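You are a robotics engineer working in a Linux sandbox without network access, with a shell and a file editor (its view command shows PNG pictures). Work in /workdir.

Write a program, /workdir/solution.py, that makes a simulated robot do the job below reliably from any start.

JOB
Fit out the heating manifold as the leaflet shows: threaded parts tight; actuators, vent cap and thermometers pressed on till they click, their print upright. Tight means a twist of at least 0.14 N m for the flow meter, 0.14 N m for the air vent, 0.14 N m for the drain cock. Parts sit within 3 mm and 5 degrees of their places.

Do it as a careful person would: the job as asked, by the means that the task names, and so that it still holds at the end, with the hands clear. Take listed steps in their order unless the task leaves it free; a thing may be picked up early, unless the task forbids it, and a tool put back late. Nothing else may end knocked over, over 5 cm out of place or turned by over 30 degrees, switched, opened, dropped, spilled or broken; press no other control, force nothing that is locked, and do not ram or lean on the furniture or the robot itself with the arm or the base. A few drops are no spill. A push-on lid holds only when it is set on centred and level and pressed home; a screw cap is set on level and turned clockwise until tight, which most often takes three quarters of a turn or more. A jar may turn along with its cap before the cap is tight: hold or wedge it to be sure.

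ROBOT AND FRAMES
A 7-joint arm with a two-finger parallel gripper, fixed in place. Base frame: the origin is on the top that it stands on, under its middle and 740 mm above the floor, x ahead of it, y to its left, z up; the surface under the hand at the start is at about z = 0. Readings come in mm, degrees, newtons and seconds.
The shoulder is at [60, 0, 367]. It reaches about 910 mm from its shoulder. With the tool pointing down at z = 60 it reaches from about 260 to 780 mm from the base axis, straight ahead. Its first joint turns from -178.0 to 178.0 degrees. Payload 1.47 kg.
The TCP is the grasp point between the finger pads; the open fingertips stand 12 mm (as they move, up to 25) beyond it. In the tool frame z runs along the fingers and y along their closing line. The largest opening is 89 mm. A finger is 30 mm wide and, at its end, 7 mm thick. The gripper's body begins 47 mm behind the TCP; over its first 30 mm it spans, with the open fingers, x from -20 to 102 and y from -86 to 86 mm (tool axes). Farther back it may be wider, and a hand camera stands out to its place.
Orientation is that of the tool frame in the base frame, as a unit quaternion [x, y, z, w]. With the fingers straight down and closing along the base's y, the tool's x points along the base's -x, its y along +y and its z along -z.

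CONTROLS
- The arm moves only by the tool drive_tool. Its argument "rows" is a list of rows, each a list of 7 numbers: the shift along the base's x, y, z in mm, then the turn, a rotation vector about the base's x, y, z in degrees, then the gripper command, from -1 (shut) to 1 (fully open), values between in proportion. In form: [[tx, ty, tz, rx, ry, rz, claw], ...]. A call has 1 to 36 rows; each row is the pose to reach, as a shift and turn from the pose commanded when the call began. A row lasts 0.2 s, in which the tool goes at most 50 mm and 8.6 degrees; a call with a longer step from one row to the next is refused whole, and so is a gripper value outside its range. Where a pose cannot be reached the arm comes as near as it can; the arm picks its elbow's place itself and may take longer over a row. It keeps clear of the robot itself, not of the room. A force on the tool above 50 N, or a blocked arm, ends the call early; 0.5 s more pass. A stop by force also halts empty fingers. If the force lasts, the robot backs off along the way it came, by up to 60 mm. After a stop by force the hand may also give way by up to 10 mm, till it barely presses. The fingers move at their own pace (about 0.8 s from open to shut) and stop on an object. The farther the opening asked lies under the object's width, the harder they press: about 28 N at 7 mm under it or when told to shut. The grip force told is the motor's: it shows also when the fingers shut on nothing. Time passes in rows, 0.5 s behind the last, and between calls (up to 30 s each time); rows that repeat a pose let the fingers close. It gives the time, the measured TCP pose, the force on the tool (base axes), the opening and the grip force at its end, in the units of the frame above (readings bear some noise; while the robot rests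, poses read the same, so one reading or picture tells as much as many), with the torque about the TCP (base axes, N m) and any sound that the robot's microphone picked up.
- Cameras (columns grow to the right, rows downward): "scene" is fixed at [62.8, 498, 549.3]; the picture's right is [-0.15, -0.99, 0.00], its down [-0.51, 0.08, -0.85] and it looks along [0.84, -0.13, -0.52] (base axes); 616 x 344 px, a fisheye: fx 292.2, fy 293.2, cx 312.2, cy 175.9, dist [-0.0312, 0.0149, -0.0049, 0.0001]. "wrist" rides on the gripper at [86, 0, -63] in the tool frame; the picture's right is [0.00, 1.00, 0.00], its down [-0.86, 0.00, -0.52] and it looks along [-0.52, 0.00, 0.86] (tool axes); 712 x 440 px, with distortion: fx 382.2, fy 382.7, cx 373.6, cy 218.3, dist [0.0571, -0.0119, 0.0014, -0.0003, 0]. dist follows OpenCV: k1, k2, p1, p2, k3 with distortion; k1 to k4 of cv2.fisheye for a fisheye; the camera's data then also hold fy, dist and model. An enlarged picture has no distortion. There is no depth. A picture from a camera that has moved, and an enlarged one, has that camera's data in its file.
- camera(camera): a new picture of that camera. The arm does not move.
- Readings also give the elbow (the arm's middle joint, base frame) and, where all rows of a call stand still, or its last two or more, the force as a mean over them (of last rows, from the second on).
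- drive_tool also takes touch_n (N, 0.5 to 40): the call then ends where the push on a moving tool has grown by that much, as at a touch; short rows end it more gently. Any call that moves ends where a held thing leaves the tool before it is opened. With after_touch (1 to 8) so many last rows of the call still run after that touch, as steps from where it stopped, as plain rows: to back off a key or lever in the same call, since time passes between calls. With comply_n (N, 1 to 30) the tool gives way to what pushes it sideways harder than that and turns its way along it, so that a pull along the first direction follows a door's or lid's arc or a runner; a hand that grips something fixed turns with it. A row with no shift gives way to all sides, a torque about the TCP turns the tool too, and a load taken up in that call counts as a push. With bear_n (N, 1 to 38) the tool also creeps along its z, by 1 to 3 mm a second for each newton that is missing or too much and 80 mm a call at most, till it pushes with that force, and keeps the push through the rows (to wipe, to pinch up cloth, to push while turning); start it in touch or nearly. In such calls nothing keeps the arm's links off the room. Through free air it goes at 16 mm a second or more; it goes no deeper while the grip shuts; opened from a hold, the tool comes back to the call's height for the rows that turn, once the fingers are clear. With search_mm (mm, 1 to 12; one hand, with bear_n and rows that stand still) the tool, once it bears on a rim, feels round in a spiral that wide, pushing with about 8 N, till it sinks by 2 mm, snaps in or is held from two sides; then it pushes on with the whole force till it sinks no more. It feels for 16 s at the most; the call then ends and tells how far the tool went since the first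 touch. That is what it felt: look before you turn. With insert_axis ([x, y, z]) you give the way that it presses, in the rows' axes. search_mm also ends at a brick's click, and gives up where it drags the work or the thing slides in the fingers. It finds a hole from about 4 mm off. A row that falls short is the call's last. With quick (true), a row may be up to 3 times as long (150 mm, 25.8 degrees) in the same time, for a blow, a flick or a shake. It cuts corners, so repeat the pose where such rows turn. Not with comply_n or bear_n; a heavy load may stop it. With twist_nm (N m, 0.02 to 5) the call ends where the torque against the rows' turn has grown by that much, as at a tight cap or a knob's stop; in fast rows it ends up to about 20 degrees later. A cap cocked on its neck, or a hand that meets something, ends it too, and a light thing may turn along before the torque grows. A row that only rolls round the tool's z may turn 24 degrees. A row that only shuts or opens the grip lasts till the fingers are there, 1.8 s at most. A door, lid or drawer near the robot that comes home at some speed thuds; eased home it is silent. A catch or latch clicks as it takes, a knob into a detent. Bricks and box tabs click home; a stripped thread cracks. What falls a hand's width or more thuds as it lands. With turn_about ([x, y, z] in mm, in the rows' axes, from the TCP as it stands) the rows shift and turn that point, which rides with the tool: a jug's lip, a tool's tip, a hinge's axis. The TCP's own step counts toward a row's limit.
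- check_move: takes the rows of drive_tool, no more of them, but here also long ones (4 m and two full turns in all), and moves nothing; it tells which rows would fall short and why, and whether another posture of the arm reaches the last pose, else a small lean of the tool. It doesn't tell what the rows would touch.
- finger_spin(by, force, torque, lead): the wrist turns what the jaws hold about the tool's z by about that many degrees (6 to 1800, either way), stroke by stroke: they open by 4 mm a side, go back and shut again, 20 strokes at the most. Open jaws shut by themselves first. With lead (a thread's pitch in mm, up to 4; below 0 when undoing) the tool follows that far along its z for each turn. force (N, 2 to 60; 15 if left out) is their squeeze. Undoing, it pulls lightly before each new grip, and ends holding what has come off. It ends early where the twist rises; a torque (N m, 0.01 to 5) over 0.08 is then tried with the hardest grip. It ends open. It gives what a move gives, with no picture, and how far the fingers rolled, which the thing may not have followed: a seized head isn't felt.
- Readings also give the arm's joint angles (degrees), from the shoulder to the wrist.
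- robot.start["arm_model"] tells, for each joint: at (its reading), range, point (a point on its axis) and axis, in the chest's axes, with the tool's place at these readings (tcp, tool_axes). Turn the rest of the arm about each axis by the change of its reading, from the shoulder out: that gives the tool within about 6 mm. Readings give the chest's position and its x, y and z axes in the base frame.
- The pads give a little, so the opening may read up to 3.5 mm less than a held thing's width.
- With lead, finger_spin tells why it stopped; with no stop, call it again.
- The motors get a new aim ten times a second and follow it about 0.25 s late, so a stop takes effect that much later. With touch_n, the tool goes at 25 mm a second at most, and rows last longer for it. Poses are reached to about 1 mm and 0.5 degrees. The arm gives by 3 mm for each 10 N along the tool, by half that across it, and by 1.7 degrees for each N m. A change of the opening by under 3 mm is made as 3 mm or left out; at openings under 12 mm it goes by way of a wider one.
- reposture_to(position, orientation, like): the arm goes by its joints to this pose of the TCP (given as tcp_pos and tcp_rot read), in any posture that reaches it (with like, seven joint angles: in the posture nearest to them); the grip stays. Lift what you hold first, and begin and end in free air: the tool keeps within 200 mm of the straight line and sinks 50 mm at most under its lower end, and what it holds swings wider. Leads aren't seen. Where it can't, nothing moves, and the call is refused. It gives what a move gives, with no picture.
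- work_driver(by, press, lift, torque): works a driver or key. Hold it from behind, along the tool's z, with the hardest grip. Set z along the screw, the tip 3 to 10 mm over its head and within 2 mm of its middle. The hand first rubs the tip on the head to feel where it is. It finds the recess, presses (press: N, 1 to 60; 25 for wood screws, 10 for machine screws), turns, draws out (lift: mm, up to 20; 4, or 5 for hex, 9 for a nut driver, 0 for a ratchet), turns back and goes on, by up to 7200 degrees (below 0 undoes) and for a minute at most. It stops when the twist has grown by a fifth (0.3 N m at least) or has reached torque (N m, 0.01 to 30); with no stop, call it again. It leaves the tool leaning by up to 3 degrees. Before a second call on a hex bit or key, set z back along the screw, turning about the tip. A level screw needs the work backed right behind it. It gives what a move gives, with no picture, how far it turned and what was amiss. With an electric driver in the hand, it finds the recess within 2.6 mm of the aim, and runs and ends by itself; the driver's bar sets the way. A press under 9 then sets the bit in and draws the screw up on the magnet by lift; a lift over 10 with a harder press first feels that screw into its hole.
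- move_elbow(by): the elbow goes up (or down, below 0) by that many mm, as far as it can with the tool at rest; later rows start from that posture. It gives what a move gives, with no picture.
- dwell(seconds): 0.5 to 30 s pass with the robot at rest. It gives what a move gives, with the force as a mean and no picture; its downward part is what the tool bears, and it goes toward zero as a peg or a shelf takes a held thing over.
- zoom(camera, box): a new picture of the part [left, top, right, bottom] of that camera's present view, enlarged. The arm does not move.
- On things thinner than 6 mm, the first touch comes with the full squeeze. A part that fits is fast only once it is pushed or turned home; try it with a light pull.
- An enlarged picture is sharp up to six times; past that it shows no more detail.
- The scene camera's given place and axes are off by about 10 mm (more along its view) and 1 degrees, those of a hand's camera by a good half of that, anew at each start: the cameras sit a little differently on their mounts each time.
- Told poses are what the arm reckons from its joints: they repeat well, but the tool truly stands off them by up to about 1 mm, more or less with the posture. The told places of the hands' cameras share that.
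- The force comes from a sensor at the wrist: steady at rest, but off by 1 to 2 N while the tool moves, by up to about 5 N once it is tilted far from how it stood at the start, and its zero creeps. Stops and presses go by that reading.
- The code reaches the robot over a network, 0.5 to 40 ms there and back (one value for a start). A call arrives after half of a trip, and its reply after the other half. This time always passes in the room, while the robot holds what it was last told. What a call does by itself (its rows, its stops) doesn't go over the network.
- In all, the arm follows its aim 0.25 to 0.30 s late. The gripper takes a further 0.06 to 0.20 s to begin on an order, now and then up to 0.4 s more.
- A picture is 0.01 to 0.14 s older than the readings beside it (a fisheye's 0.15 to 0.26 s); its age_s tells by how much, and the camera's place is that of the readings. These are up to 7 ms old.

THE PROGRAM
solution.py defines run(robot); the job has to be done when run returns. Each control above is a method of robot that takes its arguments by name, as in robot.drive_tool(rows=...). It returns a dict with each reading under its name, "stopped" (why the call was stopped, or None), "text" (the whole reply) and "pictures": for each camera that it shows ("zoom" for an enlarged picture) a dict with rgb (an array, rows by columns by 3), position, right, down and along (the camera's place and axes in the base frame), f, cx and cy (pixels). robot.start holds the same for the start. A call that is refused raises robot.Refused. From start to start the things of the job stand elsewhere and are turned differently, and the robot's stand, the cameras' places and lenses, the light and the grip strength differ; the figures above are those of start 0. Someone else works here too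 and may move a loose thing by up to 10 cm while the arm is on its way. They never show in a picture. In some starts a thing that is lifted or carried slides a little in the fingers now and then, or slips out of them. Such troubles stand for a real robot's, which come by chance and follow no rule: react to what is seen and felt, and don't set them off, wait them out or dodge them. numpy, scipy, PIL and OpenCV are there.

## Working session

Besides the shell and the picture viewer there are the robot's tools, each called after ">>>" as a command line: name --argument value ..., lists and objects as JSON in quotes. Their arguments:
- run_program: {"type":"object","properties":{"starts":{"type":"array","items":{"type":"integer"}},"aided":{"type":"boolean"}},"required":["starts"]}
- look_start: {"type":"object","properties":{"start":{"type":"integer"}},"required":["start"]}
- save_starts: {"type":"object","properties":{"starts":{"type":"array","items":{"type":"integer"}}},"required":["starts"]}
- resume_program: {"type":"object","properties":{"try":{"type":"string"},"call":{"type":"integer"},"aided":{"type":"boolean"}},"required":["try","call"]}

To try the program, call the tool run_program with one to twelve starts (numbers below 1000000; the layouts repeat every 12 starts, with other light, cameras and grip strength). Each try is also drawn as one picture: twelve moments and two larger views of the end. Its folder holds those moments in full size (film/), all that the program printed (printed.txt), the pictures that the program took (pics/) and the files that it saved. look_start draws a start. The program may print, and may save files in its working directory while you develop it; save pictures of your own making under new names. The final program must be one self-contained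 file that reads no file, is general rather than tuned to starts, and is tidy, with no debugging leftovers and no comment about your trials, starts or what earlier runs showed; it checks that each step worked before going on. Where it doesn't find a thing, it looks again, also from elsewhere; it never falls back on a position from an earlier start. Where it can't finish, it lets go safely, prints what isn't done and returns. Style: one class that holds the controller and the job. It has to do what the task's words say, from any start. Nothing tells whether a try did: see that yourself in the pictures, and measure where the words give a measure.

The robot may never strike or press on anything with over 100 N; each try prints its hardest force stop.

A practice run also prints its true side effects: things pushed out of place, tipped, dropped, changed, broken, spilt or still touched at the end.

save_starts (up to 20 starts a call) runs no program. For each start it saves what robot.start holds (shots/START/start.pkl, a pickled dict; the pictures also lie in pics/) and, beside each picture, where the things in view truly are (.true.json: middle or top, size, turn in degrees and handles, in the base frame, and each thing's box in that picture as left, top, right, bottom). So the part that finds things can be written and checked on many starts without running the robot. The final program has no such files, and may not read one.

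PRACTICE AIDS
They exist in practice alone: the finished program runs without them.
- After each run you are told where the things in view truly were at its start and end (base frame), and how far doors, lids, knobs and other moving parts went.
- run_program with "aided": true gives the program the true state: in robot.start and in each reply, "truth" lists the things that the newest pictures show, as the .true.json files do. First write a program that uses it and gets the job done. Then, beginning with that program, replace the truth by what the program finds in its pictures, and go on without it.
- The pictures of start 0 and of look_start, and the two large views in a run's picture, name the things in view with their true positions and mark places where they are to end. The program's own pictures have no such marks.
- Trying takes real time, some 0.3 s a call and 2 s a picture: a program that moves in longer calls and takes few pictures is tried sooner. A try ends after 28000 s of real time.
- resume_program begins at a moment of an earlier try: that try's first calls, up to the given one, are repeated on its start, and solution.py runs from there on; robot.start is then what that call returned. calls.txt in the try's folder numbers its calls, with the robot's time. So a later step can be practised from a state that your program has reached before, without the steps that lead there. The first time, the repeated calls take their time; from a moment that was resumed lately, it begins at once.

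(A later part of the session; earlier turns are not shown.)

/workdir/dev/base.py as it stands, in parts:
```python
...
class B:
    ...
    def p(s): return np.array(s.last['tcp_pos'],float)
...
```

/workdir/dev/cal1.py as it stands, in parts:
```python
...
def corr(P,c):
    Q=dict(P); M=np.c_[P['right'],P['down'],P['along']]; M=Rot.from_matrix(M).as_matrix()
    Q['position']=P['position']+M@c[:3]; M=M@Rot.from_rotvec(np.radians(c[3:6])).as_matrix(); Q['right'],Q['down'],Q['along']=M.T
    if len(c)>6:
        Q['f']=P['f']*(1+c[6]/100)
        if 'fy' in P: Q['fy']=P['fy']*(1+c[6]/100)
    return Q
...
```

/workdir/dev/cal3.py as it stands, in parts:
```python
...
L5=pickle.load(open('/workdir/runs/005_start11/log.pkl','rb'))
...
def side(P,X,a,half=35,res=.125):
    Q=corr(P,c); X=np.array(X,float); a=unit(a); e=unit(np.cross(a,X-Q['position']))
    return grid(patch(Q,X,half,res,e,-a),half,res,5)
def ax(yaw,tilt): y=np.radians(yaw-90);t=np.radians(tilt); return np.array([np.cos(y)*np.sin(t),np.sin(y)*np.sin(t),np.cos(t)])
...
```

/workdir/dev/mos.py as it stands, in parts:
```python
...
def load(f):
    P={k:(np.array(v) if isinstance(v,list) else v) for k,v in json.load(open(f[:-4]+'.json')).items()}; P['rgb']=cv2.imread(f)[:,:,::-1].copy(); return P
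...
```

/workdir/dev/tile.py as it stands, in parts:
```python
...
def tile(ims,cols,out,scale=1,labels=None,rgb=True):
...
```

```bash
cd /workdir && cat dev/a_geo.py && cat dev/c_job.py && cat dev/e1.py
```

```text
"""Fits out the heating manifold with one arm and its wrist camera.

Lengths are in mm and angles in degrees.  A part's pose is the middle of its foot and the direction
of its axis.  The manifold's frame has u along the bars, towards the ball valves, and v from the
blue bar to the red one.
"""
from functools import lru_cache
from types import SimpleNamespace as Record

import cv2
import numpy as np
from scipy.optimize import least_squares
from scipy.spatial.transform import Rotation

X, Y, Z = np.eye(3)


# ---------------------------------------------------------------- rotations

def unit(v):
    v = np.asarray(v, float)
    return v / np.maximum(np.linalg.norm(v, axis=-1, keepdims=True), 1e-12)


def turn(vector):
    """Rotation matrix of a rotation vector in degrees."""
    return Rotation.from_rotvec(vector, degrees=True).as_matrix()


def turn_between(a, b):
    """Rotation vector in degrees that takes orientation a to orientation b."""
    return Rotation.from_matrix(b @ a.T).as_rotvec(degrees=True)


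def angle(a, b):
    return np.degrees(np.arccos(np.clip(unit(a) @ unit(b), -1, 1)))


def heading(degrees):
    return np.array([np.cos(np.radians(degrees)), np.sin(np.radians(degrees)), 0])


def bearing(v):
    return np.degrees(np.arctan2(v[1], v[0]))


def frame_along(z):
    """Some right-handed frame whose third axis is z."""
    x = unit(np.cross(Y if abs(z[1]) < 0.9 else X, z))
    return np.c_[x, np.cross(z, x), z]


def tool_down(yaw, pitch=0):
    """Fingers down with the camera on the side of bearing yaw; a positive pitch lifts the camera."""
    return turn(Z * yaw) @ np.diag([1.0, -1, -1]) @ turn(Y * pitch)


def about_y(a):
    c, s, o, z = np.cos(a), np.sin(a), np.ones_like(a), np.zeros_like(a)
    return np.stack([c, z, s, z, o, z, -s, z, c], -1).reshape(*np.shape(a), 3, 3)


def about_z(a):
    c, s, o, z = np.cos(a), np.sin(a), np.ones_like(a), np.zeros_like(a)
    return np.stack([c, -s, z, s, c, z, z, z, o], -1).reshape(*np.shape(a), 3, 3)


# ---------------------------------------------------------------- the arm

SHOULDER = np.array([60.0, 0, 367])
UPPER_ARM = np.array([52.5, 0, 293])
FOREARM = np.array([-77.5, 0, 342.5])
WRIST_TO_TCP = np.array([-76, 0, 246.8])
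FLANGE = np.diag([-1.0, -1, 1])
JOINT_LOW = np.array([-170, -108, -170, 32, -171, -85, -170])
JOINT_HIGH = np.array([170, 108, 170, 176, 171, 118, 170])
FULL_OPENING = 88.9

UPPER_SPHERES = np.array([[0, 0, 90, 62], [0, 0, 150, 56], [15, 0, 210, 56], [52, 35, 293, 54], [52, -35, 293, 54]])
FOREARM_SPHERES = np.array([[-55, 0, 45, 60], [-77, 0, 110, 48], [-77, 0, 170, 46], [-77, 0, 225, 48], [-77, 0, 280, 54]])
WRIST_SPHERES = np.array([[0, 28, 0, 44], [0, -28, 0, 44], [-38, 0, 0, 44], [-76, 0, 5, 43], [-76, 0, 45, 42], [-76, 0, 80, 41]])


def link_frames(q):
    """Orientation and origin of upper arm, forearm, wrist and tool; q may be a stack of postures."""
    q = np.radians(q).T
    upper = about_z(q[0]) @ about_y(q[1]) @ about_z(q[2])
    fore = upper @ about_y(q[3])
    wrist = fore @ about_z(q[4]) @ about_y(q[5])
    elbow_at = SHOULDER + upper @ UPPER_ARM
    wrist_at = elbow_at + fore @ FOREARM
    return [(upper, SHOULDER + 0 * elbow_at), (fore, elbow_at), (wrist, wrist_at),
            (wrist @ about_z(q[6]) @ FLANGE, wrist_at + wrist @ WRIST_TO_TCP)]


def postures(pos, rot, step=2.5):
    """All postures that reach a tool pose, in closed form, for a sweep of the last joint."""
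    q7 = np.radians(np.arange(JOINT_LOW[6], JOINT_HIGH[6], step))
    wrist = rot @ FLANGE @ about_z(-q7)
    reach = pos - wrist @ WRIST_TO_TCP - SHOULDER
    a, b = np.linalg.norm(UPPER_ARM), np.linalg.norm(FOREARM)
    found = []
    with np.errstate(invalid='ignore'):
        bend = np.arccos(((reach ** 2).sum(1) - a * a - b * b) / (2 * a * b))
        q4 = bend + np.arctan2(UPPER_ARM[0], UPPER_ARM[2]) - np.arctan2(FOREARM[0], FOREARM[2])
        in_fore = about_y(-q4) @ UPPER_ARM + FOREARM
        in_wrist = np.einsum('nij,ni->nj', wrist, reach)
        spread = np.arccos(in_fore[:, 2] / np.hypot(in_wrist[:, 0], in_wrist[:, 2]))
        for side in (1, -1):
            q6 = (np.arctan2(-in_wrist[:, 0], in_wrist[:, 2]) + side * spread + np.pi) % (2 * np.pi) - np.pi
            rolled = wrist @ about_y(-q6)
            local = np.einsum('nij,ni->nj', rolled, reach) / in_fore[:, :1]
            q5 = np.arctan2(-local[:, 1], local[:, 0])
            upper = rolled @ about_z(-q5) @ about_y(-q4)
            for s in (1, -1):
                found.append(np.c_[np.arctan2(s * upper[:, 1, 2], s * upper[:, 0, 2]), s * np.arccos(upper[:, 2, 2]),
                                   np.arctan2(s * upper[:, 2, 1], -s * upper[:, 2, 0]), q4, q5, q6, q7])
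        q = np.degrees(np.vstack(found))
        return q[((q > JOINT_LOW) & (q < JOINT_HIGH)).all(1)]


def follow(q, pos, rot):
    """The posture that the arm drifts into when it drives from q to a nearby tool pose, or None."""
    q = np.array(q, float)
    for _ in range(40):
        (upper, _), (fore, elbow), (wrist, wrist_at), (tool, tcp) = link_frames(q)
        error = np.r_[(pos - tcp) / 300, np.radians(turn_between(tool, rot))]
        if np.abs(error).max() < 1e-3:
            return q if ((q > JOINT_LOW - 3) & (q < JOINT_HIGH + 3)).all() else None
        axes = np.array([Z, heading(q[0] + 90), upper[:, 2], upper[:, 1], fore[:, 2], wrist[:, 1], tool[:, 2]])
        points = np.array([SHOULDER, SHOULDER, SHOULDER, elbow, wrist_at, wrist_at, tcp])
        jacobian = np.r_[np.cross(axes, tcp - points).T / 300, axes.T]
        change = np.degrees(jacobian.T @ np.linalg.solve(jacobian @ jacobian.T + 1e-4 * np.eye(6), error))
        q += change * min(1, 8 / np.abs(change).max())
    return None


def awkwardness(q):
    """How far postures are from an elbow-up one with room in every joint."""
    elbow = link_frames(q)[1][1]
    limits = np.maximum(0, 22 - np.minimum(q - JOINT_LOW, JOINT_HIGH - q)).sum(-1)
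    return (0.25 * (660 - elbow[..., 2]) + 0.35 * np.abs(q[..., 2]) + 0.2 * np.abs(q[..., 4])
            + 0.1 * np.abs(q[..., 6]) + 1.5 * limits + 1.5 * np.maximum(0, 20 - np.abs(q[..., 5])))


def fingertip(opening):
    """How far the fingertips stand beyond the TCP."""
    return np.sqrt(55 ** 2 - (opening / 2 - 9) ** 2) - 29.9


@lru_cache(maxsize=None)
def hand_spheres(opening):
    """Fingers, linkage, body and camera as spheres (x, y, z, radius) in the tool frame."""
    finger = [(x * width, 3.5, back, 3.5) for back, width in ((3, 8), (9, 10.5), (15, 11.5), (21, 11.5))
              for x in (-1, -0.5, 0, 0.5, 1)]
    finger += [(x, 8, back, 8) for back in (28, 37, 46) for x in (-8, 0, 8)]
    finger += [(x, out, back, 12) for out, back in ((17, 54), (24, 63), (32, 78), (28, 92)) for x in (-4, 4)]
    spheres = [(x, side * (opening / 2 + out), fingertip(opening) - back, r)
               for x, out, back, r in finger for side in (1, -1)]
    spheres += [(0, y, -66, 20) for y in (-32, -16, 0, 16, 32)] + [(0, y, -92, 30) for y in (-24, 0, 24)]
    spheres += [(0, 14, -125, 40), (0, -14, -125, 40), (-42, 0, -92, 26), (-42, 0, -115, 26)]
    spheres += [(90, 0, -78, 28), (68, 0, -102, 14), (48, 0, -118, 14)]
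    return np.array(spheres)


# ---------------------------------------------------------------- solids and clearance

def box(middle, half, rot=np.eye(3)):
    return np.r_[middle, np.ravel(rot), half, 0]


def cylinder(foot, axis, low, high, radius):
    return np.r_[foot + axis * (low + high) / 2, frame_along(axis).ravel(), radius, radius, (high - low) / 2, 1]


ROBOT_STAND = [box([-2, 50, 87], [146, 167, 19]), cylinder(np.zeros(3), Z, 0, 70, 115),
               cylinder(SHOULDER * [1, 1, 0], Z, 100, 125, 66), cylinder(SHOULDER * [1, 1, 0], Z, 100, 310, 50),
               cylinder(np.array([-100.0, 172, 0]), Z, 100, 760, 42), box([-88, 178, 820], [65, 65, 65])]


def clearance(solids, points, radii, cap=40):
    """Least gap, up to cap, between the solids and each set of spheres in points[set, sphere]."""
    solids = np.asarray(solids)
    flat = points.reshape(-1, 3)
    reach = np.broadcast_to(radii, points.shape[:-1]).ravel()
    gaps = np.full(len(flat), float(cap))
    low, high = flat.min(0) - radii.max() - cap, flat.max(0) + radii.max() + cap
    extent = np.einsum('nij,nj->ni', np.abs(solids[:, 3:12].reshape(-1, 3, 3)), solids[:, 12:15])
    for solid in solids[((solids[:, :3] + extent > low) & (solids[:, :3] - extent < high)).all(1)]:
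        local = np.abs((flat - solid[:3]) @ solid[3:12].reshape(3, 3))
        if solid[15]:
            local[:, 0], local[:, 1] = np.hypot(local[:, 0], local[:, 1]), -1e3
        a, b, c = (local - solid[12:15]).T
        outside = np.sqrt(np.maximum(a, 0) ** 2 + np.maximum(b, 0) ** 2 + np.maximum(c, 0) ** 2)
        np.minimum(gaps, outside + np.minimum(np.maximum(np.maximum(a, b), c), 0) - reach, out=gaps)
    return gaps.reshape(points.shape[:-1]).min(-1)


def carry_spheres(spheres, rot, pos):
    """Middles of spheres that ride with a stack of frames."""
    return spheres[:, :3] @ np.swapaxes(rot, -1, -2) + pos[..., None, :]


def arm_clearance(solids, q, hand):
    """Least gap of the links to the solids, and of wrist and hand to the arm itself, for each posture."""
    frames = link_frames(q)
    upper, fore, wrist, tool = (carry_spheres(s, *f) for s, f in
                                zip((UPPER_SPHERES, FOREARM_SPHERES, WRIST_SPHERES, hand), frames))
    radii = np.r_[UPPER_SPHERES[1:, 3], FOREARM_SPHERES[:, 3], WRIST_SPHERES[:, 3]]
    gap = clearance(solids, np.concatenate([upper[:, 1:], fore, wrist], 1), radii)
    joint = SHOULDER + about_z(np.radians(q[:, 0]))[:, None, :, 1] * np.array([[-25.0], [25]])
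    near = np.concatenate([joint, upper[:, :3], fore[:, :3]], 1)
    near_radii = np.r_[50, 50, UPPER_SPHERES[:3, 3] - 8, FOREARM_SPHERES[:3, 3] - 4]
    far, far_radii = np.concatenate([wrist, tool], 1), np.r_[WRIST_SPHERES[:, 3], hand[:, 3]]
    apart = np.linalg.norm(near[:, :, None] - far[:, None], axis=-1) - near_radii[:, None] - far_radii
    return np.minimum(gap, apart.min((1, 2)))


class Trouble(Exception):
    """A step did not work out."""


class ManifoldFitter:
    """The arm's controller and the job."""

    def __init__(self, robot):
        self.robot = robot
        self.state = robot.start
        self.opening = FULL_OPENING
        self.held = None
        self.random = np.random.default_rng(0)
        self.room = ROBOT_STAND + [box([0, 0, 140], [2000, 2000, 150])]

    # ------------------------------------------------------------ readings

    def call(self, control, **arguments):
        reply = getattr(self.robot, control)(**arguments)
        if 'tcp_pos' in reply:
            self.state = reply
        return reply

    @property
    def pos(self):
        return np.array(self.state['tcp_pos'], float)

    @property
    def rot(self):
        return Rotation.from_quat(self.state['tcp_rot']).as_matrix()

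    @property
    def joints(self):
        return np.array(self.state['joint angles'], float)

    # ------------------------------------------------------------ moving

    def obstacles(self):
        return self.room

    def hand(self):
        return hand_spheres(round(self.state['opening']))

    def drive(self, pos=None, rot=None, step=40, settle=0, **options):
        """Moves the tool in a straight line."""
        shift = np.zeros(3) if pos is None else pos - self.pos
        swing = np.zeros(3) if rot is None else turn_between(self.rot, rot)
        count = int(np.clip(np.ceil(max(np.linalg.norm(shift) / step, np.linalg.norm(swing) / 8)), 1, 36 - settle))
        claw = float(np.clip(2 * self.opening / FULL_OPENING - 1, -1, 1))
        rows = [[*(np.r_[shift, swing] * min(k / count, 1)).tolist(), claw] for k in range(1, count + settle + 1)]
        return self.call('drive_tool', rows=rows, **options)

    def gaps(self, q, solids, hand):
        tool = carry_spheres(hand, *link_frames(q)[3])
        return np.minimum(clearance(solids, tool, hand[:, 3]), arm_clearance(solids, q, hand[hand[:, 3] > 10]))

    def route(self, goal):
        """Postures to pass on the way to goal, with straight joint moves between them, or None."""
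        start, solids, hand = self.joints, np.array(self.obstacles()), self.hand()
        ends = self.gaps(np.array([start, goal]), solids, hand)

        def free(a, b):
            q = np.linspace(a, b, 3 + int(np.abs(b - a).max() / 3))
            eased = [gap - 2 + 0.6 * np.abs(q - end).max(1) for gap, end in zip(ends, (start, goal))]
            return (self.gaps(q, solids, hand) > np.minimum(22, np.minimum(*eased))).all()

        def lifted(q, by):
            rot, pos = link_frames(q)[3]
            higher = follow(q, pos + Z * by, rot)
            return q if higher is None else higher

        ways = [[]]
        for by in (60, 130, 220):
            a, b = lifted(start, by), lifted(goal, by)
            ways += [[lifted((start + goal) / 2, by)], [a], [b], [a, b]]
        for way in ways:
            if all(free(a, b) for a, b in zip([start] + way, way + [goal])):
                return way + [goal]
        trees = [[[start]], [[goal]]]
        for attempt in range(500):
            near, far = trees[attempt % 2], trees[1 - attempt % 2]
            aim = start + (goal - start) * self.random.random() + self.random.normal(0, 12 + attempt / 12, 7)
            branch = min(near, key=lambda way: np.linalg.norm(way[-1] - aim))
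            aim = np.clip(aim, JOINT_LOW, JOINT_HIGH)
            aim = branch[-1] + (aim - branch[-1]) * min(1, 45 / np.abs(aim - branch[-1]).max())
            if not free(branch[-1], aim):
                continue
            near.append(branch + [aim])
            other = min(far, key=lambda way: np.linalg.norm(way[-1] - aim))
            if free(aim, other[-1]):
                way = near[-1] + other[::-1]
                way = way[::-1] if attempt % 2 else way
                short, at = [], 0
                while at < len(way) - 1:
                    at = next(k for k in range(len(way) - 1, at, -1) if k == at + 1 or free(way[at], way[k]))
                    short.append(way[at])
                return short
        return None

    def swing_to(self, goal):
        """Moves by the joints in legs so short that the arm takes the straight way."""
        start = self.joints
        path = link_frames(np.linspace(start, goal, 9))[3][1]
        if (np.linalg.norm(path - np.linspace(path[0], path[-1], 9), axis=1).max() > 90
                or path[:, 2].min() < path[[0, -1], 2].min() - 25):
            return self.swing_to((start + goal) / 2) and self.swing_to(goal)
        rot, pos = link_frames(goal)[3]
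        try:
            reply = self.call('reposture_to', position=pos.tolist(), like=goal.tolist(),
                              orientation=Rotation.from_matrix(rot).as_quat().tolist())
        except self.robot.Refused:
            return False
        if reply['stopped']:
            raise Trouble('a move was stopped: ' + reply['stopped'])
        return True

    def travel(self, goal):
        """Goes to a posture without touching anything; tells whether it got there."""
        way = self.route(goal)
        return way is not None and all(self.swing_to(q) for q in way)

    def best_postures(self, pos, rot, solids, hand, margin=10):
        """Clear postures for a tool pose with their costs, the handiest first."""
        q = postures(pos, rot)
        if not len(q):
            return []
        cost = awkwardness(q) + 0.12 * np.abs(q - self.joints).sum(1)
        order = np.argsort(cost)[:60:2]
        gap = arm_clearance(solids, q[order], hand[hand[:, 3] > 10])
        cost = cost[order] + 1.5 * np.maximum(0, 30 - gap)
        return [(cost[k], q[order[k]]) for k in np.argsort(cost) if gap[k] > margin]
import pickle
def run(robot):
    j=ManifoldFitter(robot); log=[]
    j.opening=0
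    j.drive(j.pos*[1,1,0]+Z*400)
    A=[-140,-108,-76,-44,-12,20,52,84]
    if bearing(j.pos-SHOULDER)>-20: A=A[::-1]
    def pic(tag):
        r=robot.camera(camera='wrist'); P=dict(r['pictures']['wrist']); P.update(p=j.pos,R=j.rot,q=j.joints,tag=tag,truth=r.get('truth'),opening=j.state['opening']); log.append(P)
    for az in A:
        ok=False
        for yaw in (90,-90):
          for c,q in j.best_postures(SHOULDER*[1,1,0]+heading(az)*370+Z*400,tool_down(az-90,28),j.obstacles(),j.hand())[:3]:
            if j.travel(q): ok=True; break
          break
        if ok: pic('survey')
        else: print('no',az)
    for p,yaw,pitch in (([300,0,350],180,25),([420,-100,380],-20,10),([400,250,380],30,10),([230,400,360],100,5),([200,-300,360],-100,5),([330,150,340],180,5)):
        for c,q in j.best_postures(np.array(p,float),tool_down(yaw,pitch),j.obstacles(),j.hand())[:3]:
            if j.travel(q): pic('cal'); break
        else: print('no',p)
    pickle.dump(log,open('log.pkl','wb'))
```

View /workdir/start0/pics/000_scene.png

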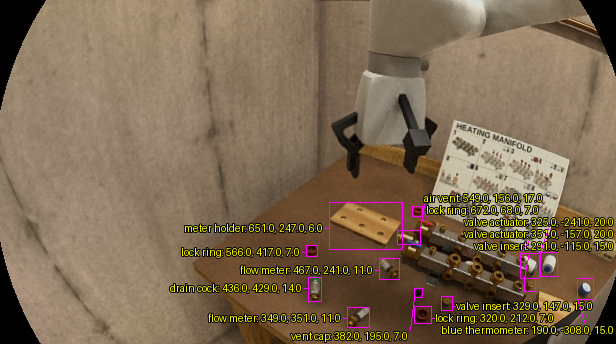

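```bash
cd /workdir && cat dev/tile.py dev/cal1.py dev/cal2.py dev/base.py | head -220; python3 - <<'E'
import pickle,sys
sys.path.insert(0,'dev')
from tile import tile
L=pickle.load(open('runs/013_start0/log.pkl','rb'))
print(L[0].keys()); print({k:v for k,v in L[0].items() if k not in('rgb','truth')}); print(L[4]['truth'][:2])
tile([p['rgb'] for p in L[2:8]],2,'v/a.png',1.0,[p['tag'] for p in L[2:8]])
E
```

```text
import cv2,sys,numpy as np,pickle
def tile(ims,cols,out,scale=1,labels=None,rgb=True):
    ims=[cv2.resize(i,None,fx=scale,fy=scale,interpolation=cv2.INTER_AREA if scale<1 else cv2.INTER_CUBIC) if scale!=1 else i for i in ims]
    h=max(i.shape[0] for i in ims); w=max(i.shape[1] for i in ims); rows=-(-len(ims)//cols)
    W=np.zeros((rows*h,cols*w,3),np.uint8)
    for k,i in enumerate(ims):
        if i.ndim==2: i=np.dstack([i]*3)
        y,x=k//cols*h,k%cols*w; W[y:y+i.shape[0],x:x+i.shape[1]]=i
        cv2.putText(W,str(labels[k] if labels else k),(x+4,y+16),0,.55,(255,255,0),1,cv2.LINE_AA)
    cv2.imwrite(out,W[:,:,::-1] if rgb else W)
if __name__=='__main__':
    L=pickle.load(open(sys.argv[1],'rb')); idx=eval(sys.argv[2]); 
    tile([L[i]['rgb'] for i in idx],int(sys.argv[3]),'/workdir/v/a.png',float(sys.argv[4]) if len(sys.argv)>4 else 1,[f"{i} {L[i].get('tag','')}" for i in idx])
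exec(open('/workdir/dev/base.py').read())
import sys; sys.path.insert(0,'/workdir/dev'); from tile import tile
from scipy.optimize import least_squares
np.set_printoptions(precision=2,suppress=True,linewidth=200)
L=pickle.load(open('/workdir/runs/007_start11/log.pkl','rb'))
def corr(P,c):
    Q=dict(P); M=np.c_[P['right'],P['down'],P['along']]; M=Rot.from_matrix(M).as_matrix()
    Q['position']=P['position']+M@c[:3]; M=M@Rot.from_rotvec(np.radians(c[3:6])).as_matrix(); Q['right'],Q['down'],Q['along']=M.T
    if len(c)>6:
        Q['f']=P['f']*(1+c[6]/100)
        if 'fy' in P: Q['fy']=P['fy']*(1+c[6]/100)
    return Q
def patch(P,X,half,res,ex=(1,0,0),ey=(0,-1,0)):
    g=np.arange(-half,half+1e-6,res); U,V=np.meshgrid(g,g); pts=X+U.reshape(-1,1)*np.array(ex)+V.reshape(-1,1)*np.array(ey)
    u=proj(P,pts).astype('f4').reshape(len(g),len(g),2)
    return cv2.remap(P['rgb'],u[...,0],u[...,1],cv2.INTER_CUBIC)
def ringfind(im,radii,res,rng):
    f=cv2.GaussianBlur(np.log(im.astype('f4')+25),(0,0),1); gx=cv2.Sobel(f,-1,1,0); gy=cv2.Sobel(f,-1,0,1)
    a=(gx*gx-gy*gy).sum(2); b=(2*gx*gy).sum(2); m=np.sqrt(a*a+b*b); k=1/(m+.3); a*=k;b*=k
    n=int(max(radii)/res)+4; g=np.arange(-n,n+1)*res; U,V=np.meshgrid(g,g); r=np.hypot(U,V); t=np.arctan2(V,U)
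    w=sum(np.exp(-.5*((r-R)/.3)**2)/R for R in radii); w/=w.sum()
    s=cv2.filter2D(a,-1,w*np.cos(2*t))+cv2.filter2D(b,-1,w*np.sin(2*t))
    c=len(s)//2; k=int(rng/res); z=s[c-k:c+k+1,c-k:c+k+1]; j,i=np.unravel_index(z.argmax(),z.shape)
    return np.array([i-k,k-j])*res,z.max()
if __name__=='__main__':
    ports=np.array([[x,y,z] for x,zs in ((315,[64,64,64,64,68]),(224,[64,74,74,74,68])) for y,z in zip((78,138,198,258,318),zs)],float)
    ims=[patch(L[i],ports[k],25,.2) for i in (1,2,3) for k in range(10)]
    tile(ims,10,'/workdir/v/a.png',.7)
src=open('/workdir/dev/cal1.py').read().split("if __name__")[0]; exec(src)
ports=np.array([[x,y,z] for x,zs in ((314,[68,68,68,68,76]),(224,[68,77,77,77,76])) for y,z in zip((78,138,198,258,318),zs)],float)
RAD=[[13,9]]*4+[[8,4.2]]+[[13,9]]+[[14,8]]*3+[[8,4.2]]
L5=pickle.load(open('/workdir/runs/005_start11/log.pkl','rb'))
V=[P for P in L+L5 if P['tag'] in('man','manz')]
c=np.zeros(7)
for it,rng in enumerate((12,5,2,2)):
    obs=[]
    for P in V:
        Q=corr(P,c)
        for k,X in enumerate(ports):
            u=proj(Q,X+np.array([[14,0,0],[-14,0,0],[0,14,0],[0,-14,0]]))
            if (u<2).any() or (u>[710,438]).any() or ('dist' in P and u[:,1].max()>310): continue
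            d,s=ringfind(patch(Q,X,18+rng,.2),RAD[k],.2,rng)
            obs.append((P,k,proj(Q,X+[*d,0])[0],s))
    def res(x): return np.concatenate([(proj(corr(P,x[:7]),x[7:].reshape(-1,3)[k])[0]-u)*340/P['f']*(1 if 'dist' not in P else .4) for P,k,u,s in obs])
    o=least_squares(res,np.r_[c,ports.ravel()],loss='cauchy',f_scale=.4); c=o.x[:7]; ports=o.x[7:].reshape(-1,3)
    print(len(obs),c,np.median(np.abs(o.fun)),np.percentile(np.abs(o.fun),90))
print(ports)
pickle.dump((c,ports),open('/workdir/dev/cal11.pkl','wb'))
ims=[]
for k in (7,8,9):
    A=[]
    for P,kk,u,s in obs:
        if kk==k:
            Q=corr(P,c); d,s=ringfind(patch(Q,ports[k],20,.2),RAD[k],.2,2); A.append(patch(Q,ports[k]+[*d,0],20,.1))
    im=np.mean(A,0).astype('u1'); ims.append(im)
    g=np.arange(-20,20.01,.1); r=np.hypot(*np.meshgrid(g,g)); pr=np.array([im[(abs(r-x)<.08)].mean() for x in np.arange(1,19,.1)]); dp=np.abs(np.gradient(pr))
    print(k,len(A),[(round(1+i*.1,1),round(dp[i],1)) for i in range(1,len(dp)-1) if dp[i]>=dp[i-1] and dp[i]>dp[i+1] and dp[i]>1.5])
tile(ims,6,'/workdir/v/a.png',.6)
import numpy as np, cv2, pickle, time
from scipy.spatial.transform import Rotation as Rot
def unit(v): v=np.asarray(v,float); return v/np.linalg.norm(v)
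def rv(axis,deg): return Rot.from_rotvec(unit(axis)*np.radians(deg)).as_matrix()
DOWN=np.diag([-1.,1,-1])
def down(yaw=0,pitch=0): return rv([0,0,1],yaw)@DOWN@rv([0,1,0],pitch)
class B:
    def __init__(s,robot):
        s.r=robot; s.last=robot.start; s.g=1.; s.log=[]
    def up(s,r):
        if 'tcp_pos' in r: s.last=r
        return r
    @property
    def p(s): return np.array(s.last['tcp_pos'],float)
    @property
    def R(s): return Rot.from_quat(s.last['tcp_rot']).as_matrix()
    @property
    def q(s): return np.array(s.last['joint angles'],float)
    def rows(s,p,R,step=40,dstep=8):
        d=np.asarray(p,float)-s.p; w=np.degrees(Rot.from_matrix(R@s.R.T).as_rotvec())
        n=int(max(1,np.ceil(np.linalg.norm(d)/step),np.ceil(np.linalg.norm(w)/dstep)))
        return [[*map(float,d*k/n),*map(float,w*k/n),s.g] for k in range(1,n+1)]
    def go(s,p,R=None,g=None,step=40,dstep=8,**kw):
        if g is not None: s.g=g
        if R is None: R=s.R
        while True:
            rows=s.rows(p,R,step,dstep)
            r=s.up(s.r.drive_tool(rows=rows[:36],**kw))
            if len(rows)<=36 or r['stopped']: break
        err=np.linalg.norm(s.p-p)
        if r['stopped'] or err>3: print('go',np.round(p),'->',s.p,r['stopped'],s.q)
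        return r
    def rep(s,p,R,like=None):
        kw={} if like is None else {'like':[float(x) for x in like]}
        return s.up(s.r.reposture_to(position=[float(x) for x in p],orientation=[float(x) for x in Rot.from_matrix(R).as_quat()],**kw))
    def pic(s,cam='wrist',box=None,tag=''):
        r=s.r.camera(camera=cam) if box is None else s.r.zoom(camera=cam,box=[int(x) for x in box])
        P=dict(r['pictures']['zoom' if box is not None else cam]); P.update(p=s.p,R=s.R,q=s.q,tag=tag,cam=cam,truth=r.get('truth'),opening=s.last['opening'])
        s.log.append(P); return P
    def save(s,name='log.pkl'): pickle.dump(s.log,open(name,'wb'))
def proj(P,X):
    X=np.atleast_2d(X)-P['position']; c=np.c_[X@P['right'],X@P['down'],X@P['along']]
    x,y=c[:,0]/c[:,2],c[:,1]/c[:,2]
    if P.get('model')=='radial':
        k1,k2,p1,p2,k3=P['dist']; r2=x*x+y*y; k=1+k1*r2+k2*r2*r2
        x,y=x*k+2*p1*x*y+p2*(r2+2*x*x), y*k+p1*(r2+2*y*y)+2*p2*x*y
    elif P.get('model')=='fisheye':
        r=np.hypot(x,y); t=np.arctan(r); k=P['dist']; td=t*(1+k[0]*t**2+k[1]*t**4+k[2]*t**6+k[3]*t**8); x,y=x*td/r,y*td/r
    return np.c_[P['f']*x+P['cx'],P.get('fy',P['f'])*y+P['cy']]
dict_keys(['position', 'right', 'down', 'along', 'f', 'cx', 'cy', 'fy', 'dist', 'model', 'age_s', 'rgb', 'p', 'R', 'q', 'tag', 'truth', 'opening'])
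{'position': array([145.5, 363.6, 496.3]), 'right': array([-0.1061, -0.9944, -0.0023]), 'down': array([-0.9927,  0.1058,  0.058 ]), 'along': array([-0.0574,  0.0085, -0.9983]), 'f': 382.2, 'cx': 373.6, 'cy': 218.3, 'fy': 382.7, 'dist': array([ 0.0571, -0.0119,  0.0014, -0.0003,  0.    ]), 'model': 'radial', 'age_s': 0.048, 'p': array([ 98.9, 367.5, 399.7]), 'R': array([[ 0.87951161, -0.10419271,  0.46433093],
       [-0.09362513, -0.99455209, -0.04583086],
       [ 0.46657654, -0.00316427, -0.88447517]]), 'q': array([ 93.7, -17.6,   5.9, 125.4, -25.3,  80.8, 111.3]), 'tag': 'survey', 'opening': 0.0}
[{'name': 'lock ring', 'centre': [566.0, 417.0, 7.0], 'size': [29.0, 29.0, 14.0], 'yaw': -12.0, 'tilt': 0, 'foot_top_z': [0.0, 14.0]}, {'name': 'valve insert', 'centre': [329.0, 147.0, 15.0], 'size': [22.0, 22.0, 29.0], 'yaw': 22.0, 'tilt': 0, 'foot_top_z': [0.0, 29.0]}]
```

View /workdir/v/a.png

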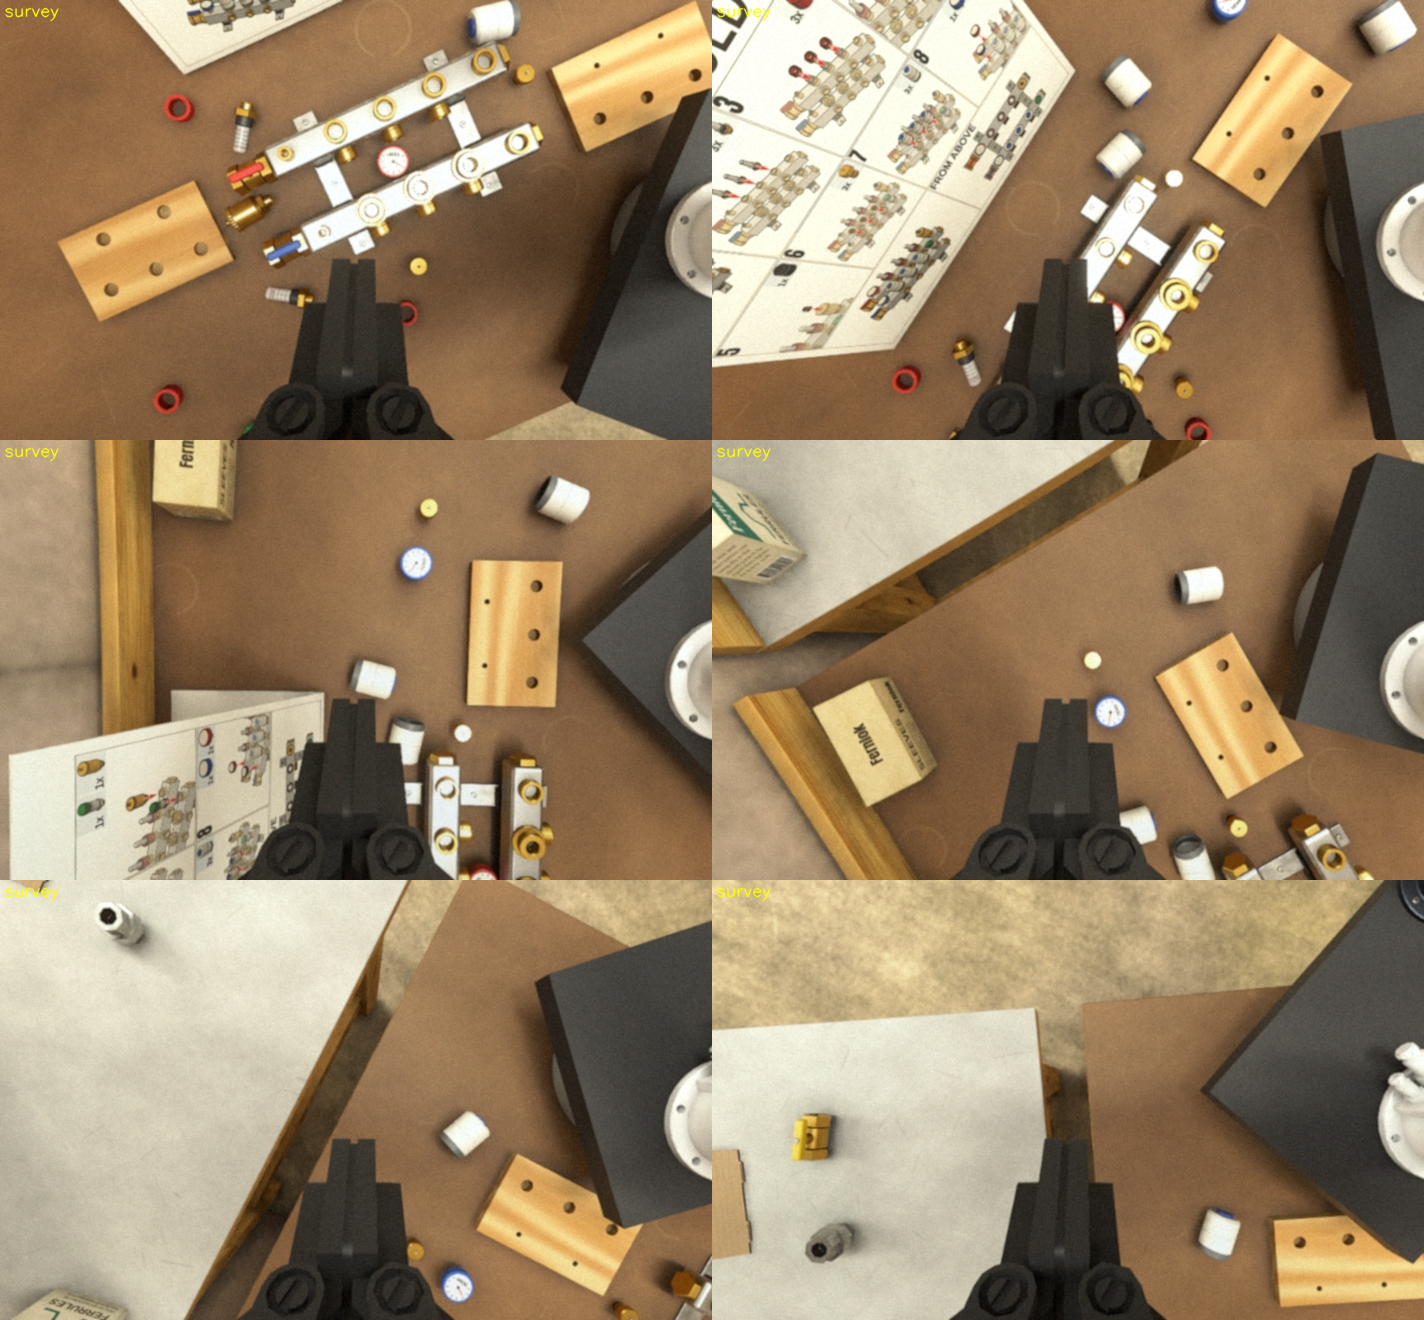

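```bash
cd /workdir && cat > dev/data.py <<'E'
import pickle,glob,sys,numpy as np,cv2,time
sys.path.insert(0,'/workdir/dev')
from tile import tile
np.set_printoptions(precision=2,suppress=True,linewidth=200)
def load(s):
    return pickle.load(open('/workdir/runs/012_start20/log.pkl' if s==8 else f'/workdir/runs/013_start{s}/log.pkl','rb'))
def truths(L):
    T={}
    for P in L:
        for t in P['truth'] or []:
            T[(t['name'],round(t['centre'][0]/8),round(t['centre'][1]/8))]=t
    return list(T.values())
E
python3 - <<'E'
exec(open('/workdir/dev/data.py').read())
ims=[]
for s in range(12):
    L=load(s); P=[p for p in L if p['tag']=='cal'][-1]
    ims.append(P['rgb'])
    m=np.median(P['rgb'][:260].reshape(-1,3),0)
    print(s,m,m/m.sum(),len(truths(L)))
tile(ims,3,'v/a.png',.7)
E
```

```text
0 [145. 108.  71.] [0.45 0.33 0.22] 18
1 [113.  82.  59.] [0.44 0.32 0.23] 19
2 [112.  85.  63.] [0.43 0.33 0.24] 19
3 [129.  96.  68.] [0.44 0.33 0.23] 19
4 [119.  85.  59.] [0.45 0.32 0.22] 17
5 [113.  84.  56.] [0.45 0.33 0.22] 20
6 [125.  97.  73.] [0.42 0.33 0.25] 17
7 [123.  84.  57.] [0.47 0.32 0.22] 20
8 [146. 109.  81.] [0.43 0.32 0.24] 18
9 [136.  99.  68.] [0.45 0.33 0.22] 20
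10 [122.  92.  67.] [0.43 0.33 0.24] 18
11 [127.  92.  62.] [0.45 0.33 0.22] 16
```

View /workdir/v/a.png

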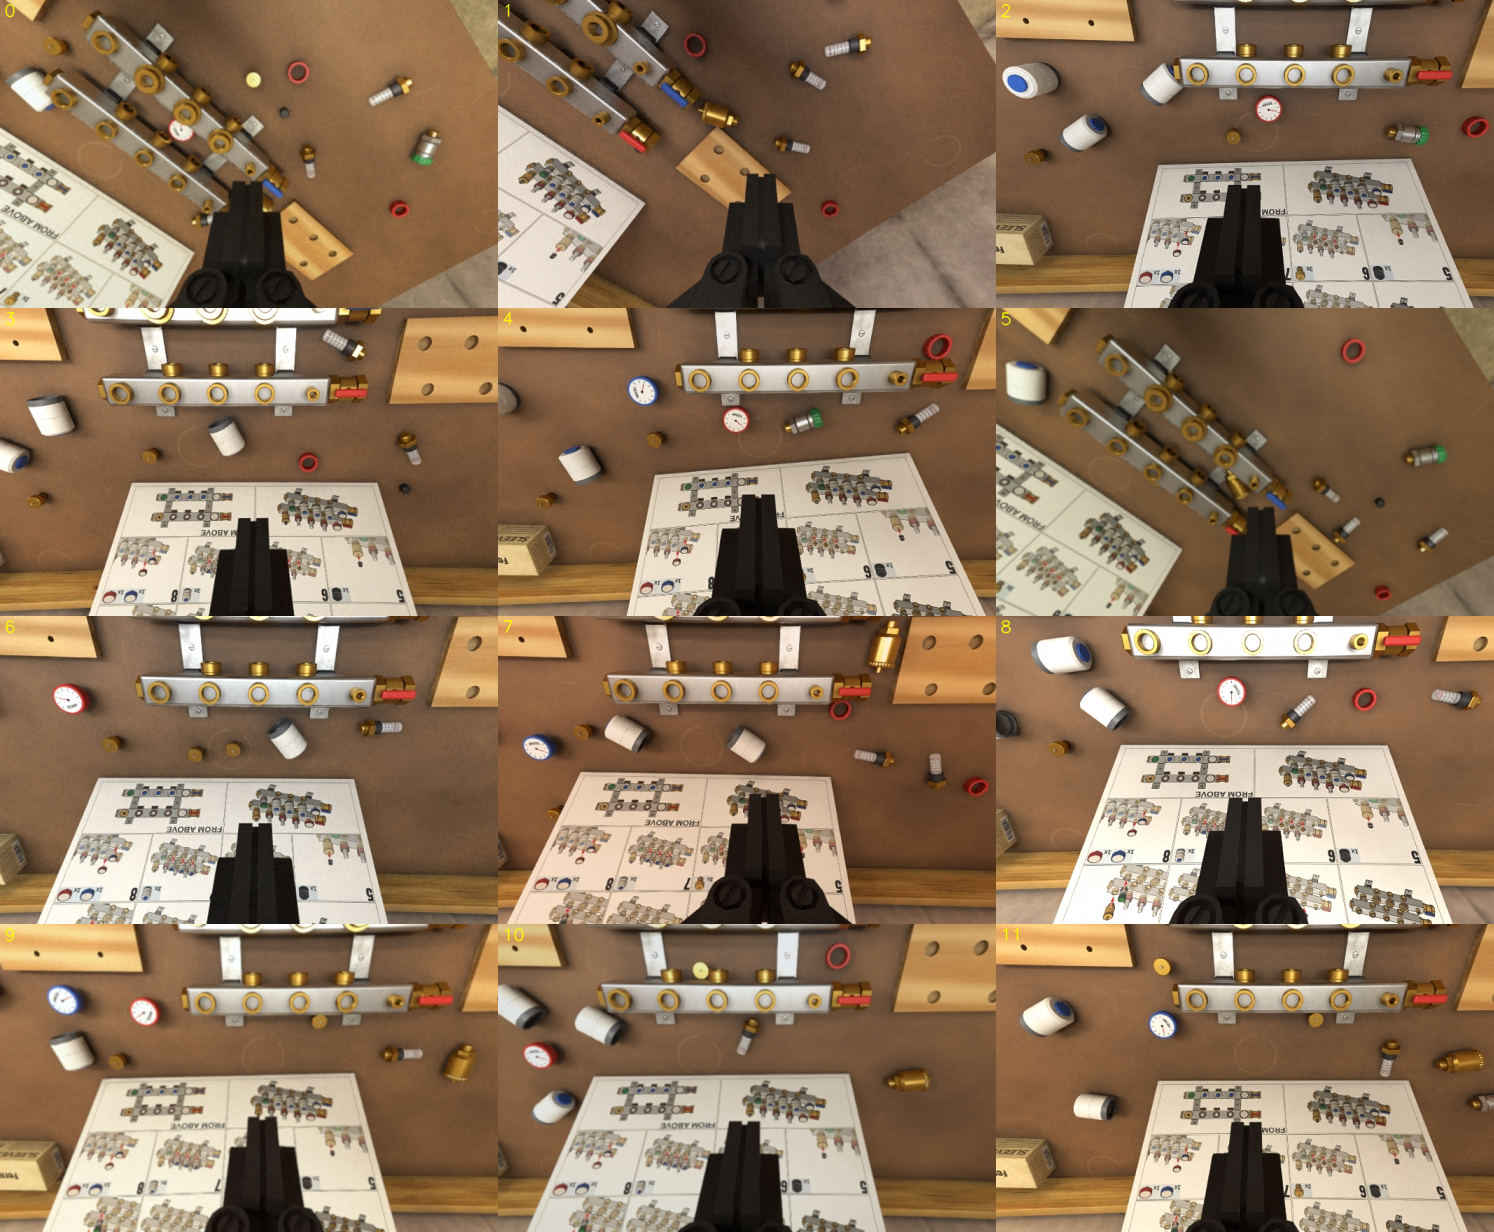

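```bash
cd /workdir && cat dev/cal3.py; python3 - <<'E'
exec(open('/workdir/dev/data.py').read())
for f in ('005','007'):
    L=pickle.load(open(f'runs/{f}_start11/log.pkl','rb'))
    print([(i,p['tag']) for i,p in enumerate(L)])
L=pickle.load(open(f'runs/005_start11/log.pkl','rb'))
Z=[(i,p) for i,p in enumerate(L) if 'dist' not in p]
tile([p['rgb'] for i,p in Z],5,'v/a.png',.42,[f"{i} {p['tag']}" for i,p in Z])
E
```

```text
src=open('/workdir/dev/cal1.py').read().split("if __name__")[0]; exec(src)
c,ports=pickle.load(open('/workdir/dev/cal11.pkl','rb'))
L5=pickle.load(open('/workdir/runs/005_start11/log.pkl','rb'))
def grid(im,half,res,step=10):
    im=im.copy(); n=len(im)
    for v in np.arange(-(half//step)*step,half+1,step):
        k=int(round((v+half)/res)); k=min(k,n-1)
        im[k,::4]=(0,255,255); im[::4,k]=(0,255,255)
        cv2.putText(im,str(int(v)),(k+2,n-4),0,.35,(255,255,255)); cv2.putText(im,str(int(-v)),(2,k-2),0,.35,(255,255,255))
    return im
def side(P,X,a,half=35,res=.125):
    Q=corr(P,c); X=np.array(X,float); a=unit(a); e=unit(np.cross(a,X-Q['position']))
    return grid(patch(Q,X,half,res,e,-a),half,res,5)
def ax(yaw,tilt): y=np.radians(yaw-90);t=np.radians(tilt); return np.array([np.cos(y)*np.sin(t),np.sin(y)*np.sin(t),np.cos(t)])
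if __name__=='__main__':
    ims=[side(L5[0],[416,366,11],ax(93,96)),side(L5[2],[420,473,17],ax(181,88)),side(L5[13],[499,-115,20],ax(-10,90)),side(L[32],[280,31,15],[0,0,1]),side(L[33],[357,20,15],[0,0,1]),side(L[35],[59,514,7],[0,0,1])]
    tile(ims,3,'/workdir/v/a.png',1)
[(0, 'meter'), (1, 'meter'), (2, 'vent'), (3, 'cock'), (4, 'ring'), (5, 'ring'), (6, 'cap'), (7, 'cap'), (8, 'insert'), (9, 'thermo'), (10, 'act'), (11, 'act'), (12, 'act'), (13, 'act'), (14, 'act'), (15, 'man'), (16, 'man'), (17, 'man'), (18, 'man'), (19, 'man'), (20, 'man')]
[(0, 'man'), (1, 'manz'), (2, 'manz'), (3, 'manz'), (4, 'man'), (5, 'manz'), (6, 'manz'), (7, 'manz'), (8, 'man'), (9, 'manz'), (10, 'manz'), (11, 'manz'), (12, 'man'), (13, 'manz'), (14, 'manz'), (15, 'manz'), (16, 'man'), (17, 'manz'), (18, 'manz'), (19, 'manz'), (20, 'man'), (21, 'manz'), (22, 'manz'), (23, 'manz'), (24, 'man'), (25, 'manz'), (26, 'manz'), (27, 'manz'), (28, 'man'), (29, 'manz'), (30, 'manz'), (31, 'manz'), (32, 'insert'), (33, 'thermo'), (34, 'ring'), (35, 'cap'), (36, 'valve'), (37, 'meter'), (38, 'act'), (39, 'hand'), (40, 'hand'), (41, 'hand'), (42, 'hand')]
```

View /workdir/v/a.png

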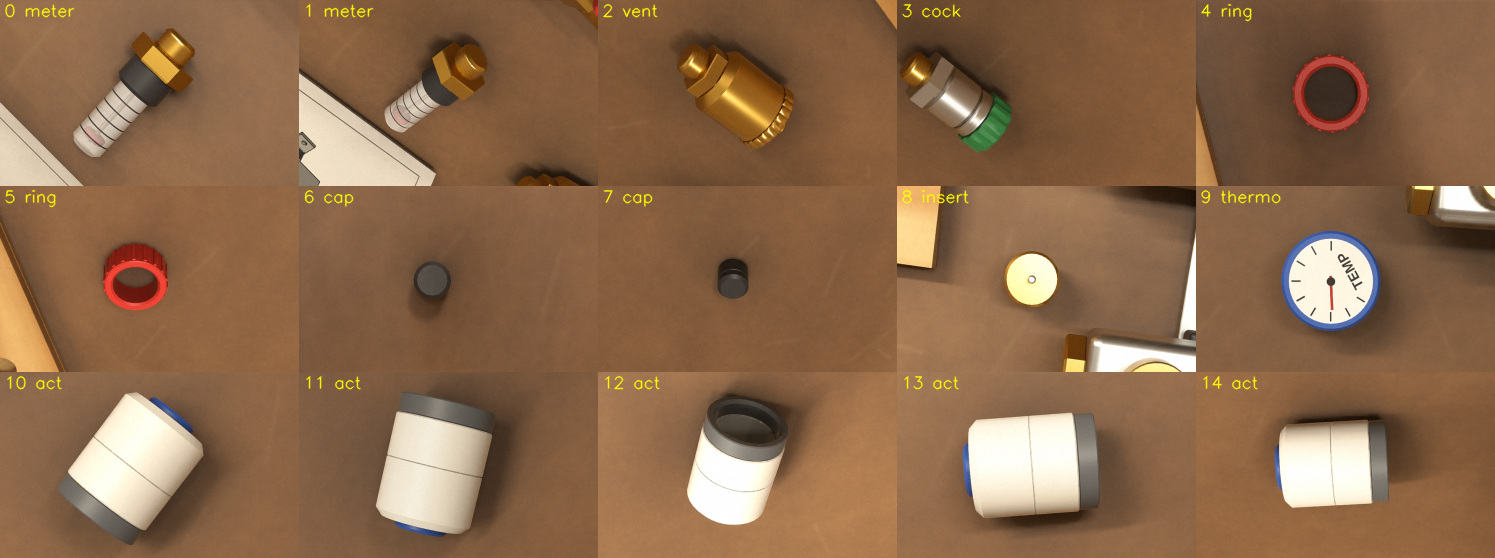

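```bash
cd /workdir && python3 - <<'E'
exec(open('/workdir/dev/cal3.py').read().split("if __name__=='__main__':\n    ims=[side")[0])
print([t for t in L5[3]['truth'] if 'cock' in t['name']])
t=[t for t in L5[3]['truth'] if 'cock' in t['name']][0]
Q=corr(L5[3],c)
def back(Q,u,z):
    d=Q['along']+Q['right']*(u[0]-Q['cx'])/Q['f']+Q['down']*(u[1]-Q['cy'])/Q['f']; return Q['position']+d*(z-Q['position'][2])/d[2]
a=back(Q,((910-897)/.42,63/.42),12.5); b=back(Q,((1000-897)/.42,136/.42),15.5); print(a,b,np.linalg.norm(b-a))
ims=[side(L5[0],[416,366,11],ax(93,96)),side(L5[2],[420,473,17],ax(181,88)),side(L5[3],t['centre'],b-a),side(L[32],[280,31,15],[0,0,1]),side(L[33],[357,20,15],[0,0,1]),side(L[35],[59,514,7],[0,0,1])]
tile(ims,3,'/workdir/v/a.png',.9)
E
```

```text
[]Traceback (most recent call last):
  File "<stdin>", line 3, in <module>
IndexError: list index out of range
```

View /workdir/v/a.png

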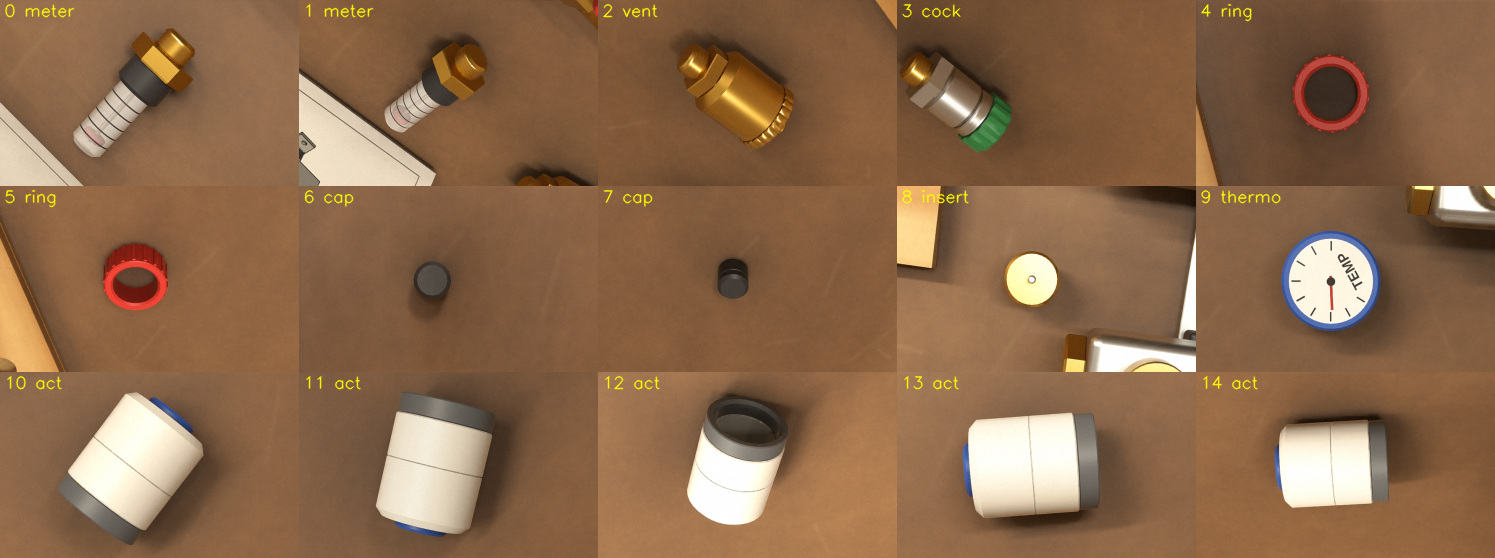

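```bash
cd /workdir && python3 - <<'E'
exec(open('/workdir/dev/cal3.py').read().split("if __name__=='__main__':\n    ims=[side")[0])
Q=corr(L5[3],c)
def back(Q,u,z):
    d=Q['along']+Q['right']*(u[0]-Q['cx'])/Q['f']+Q['down']*(u[1]-Q['cy'])/Q['f']; return Q['position']+d*(z-Q['position'][2])/d[2]
a=back(Q,((912-897)/.42,64/.42),12.5); b=back(Q,((992-897)/.42,130/.42),15.5); print(a,b,np.linalg.norm(b-a))
ims=[side(L5[0],[416,366,11],ax(93,96)),side(L5[2],[420,473,17],ax(181,88)),side(L5[3],(a+b)/2,b-a),side(L[32],[280,31,15],[0,0,1]),side(L[33],[357,20,15],[0,0,1]),side(L[35],[59,514,7],[0,0,1])]
tile(ims,3,'/workdir/v/a.png',.9)
E
```

```text
[499.52 524.79  12.5 ] [491.82 577.02  15.5 ] 52.88234137931206
```

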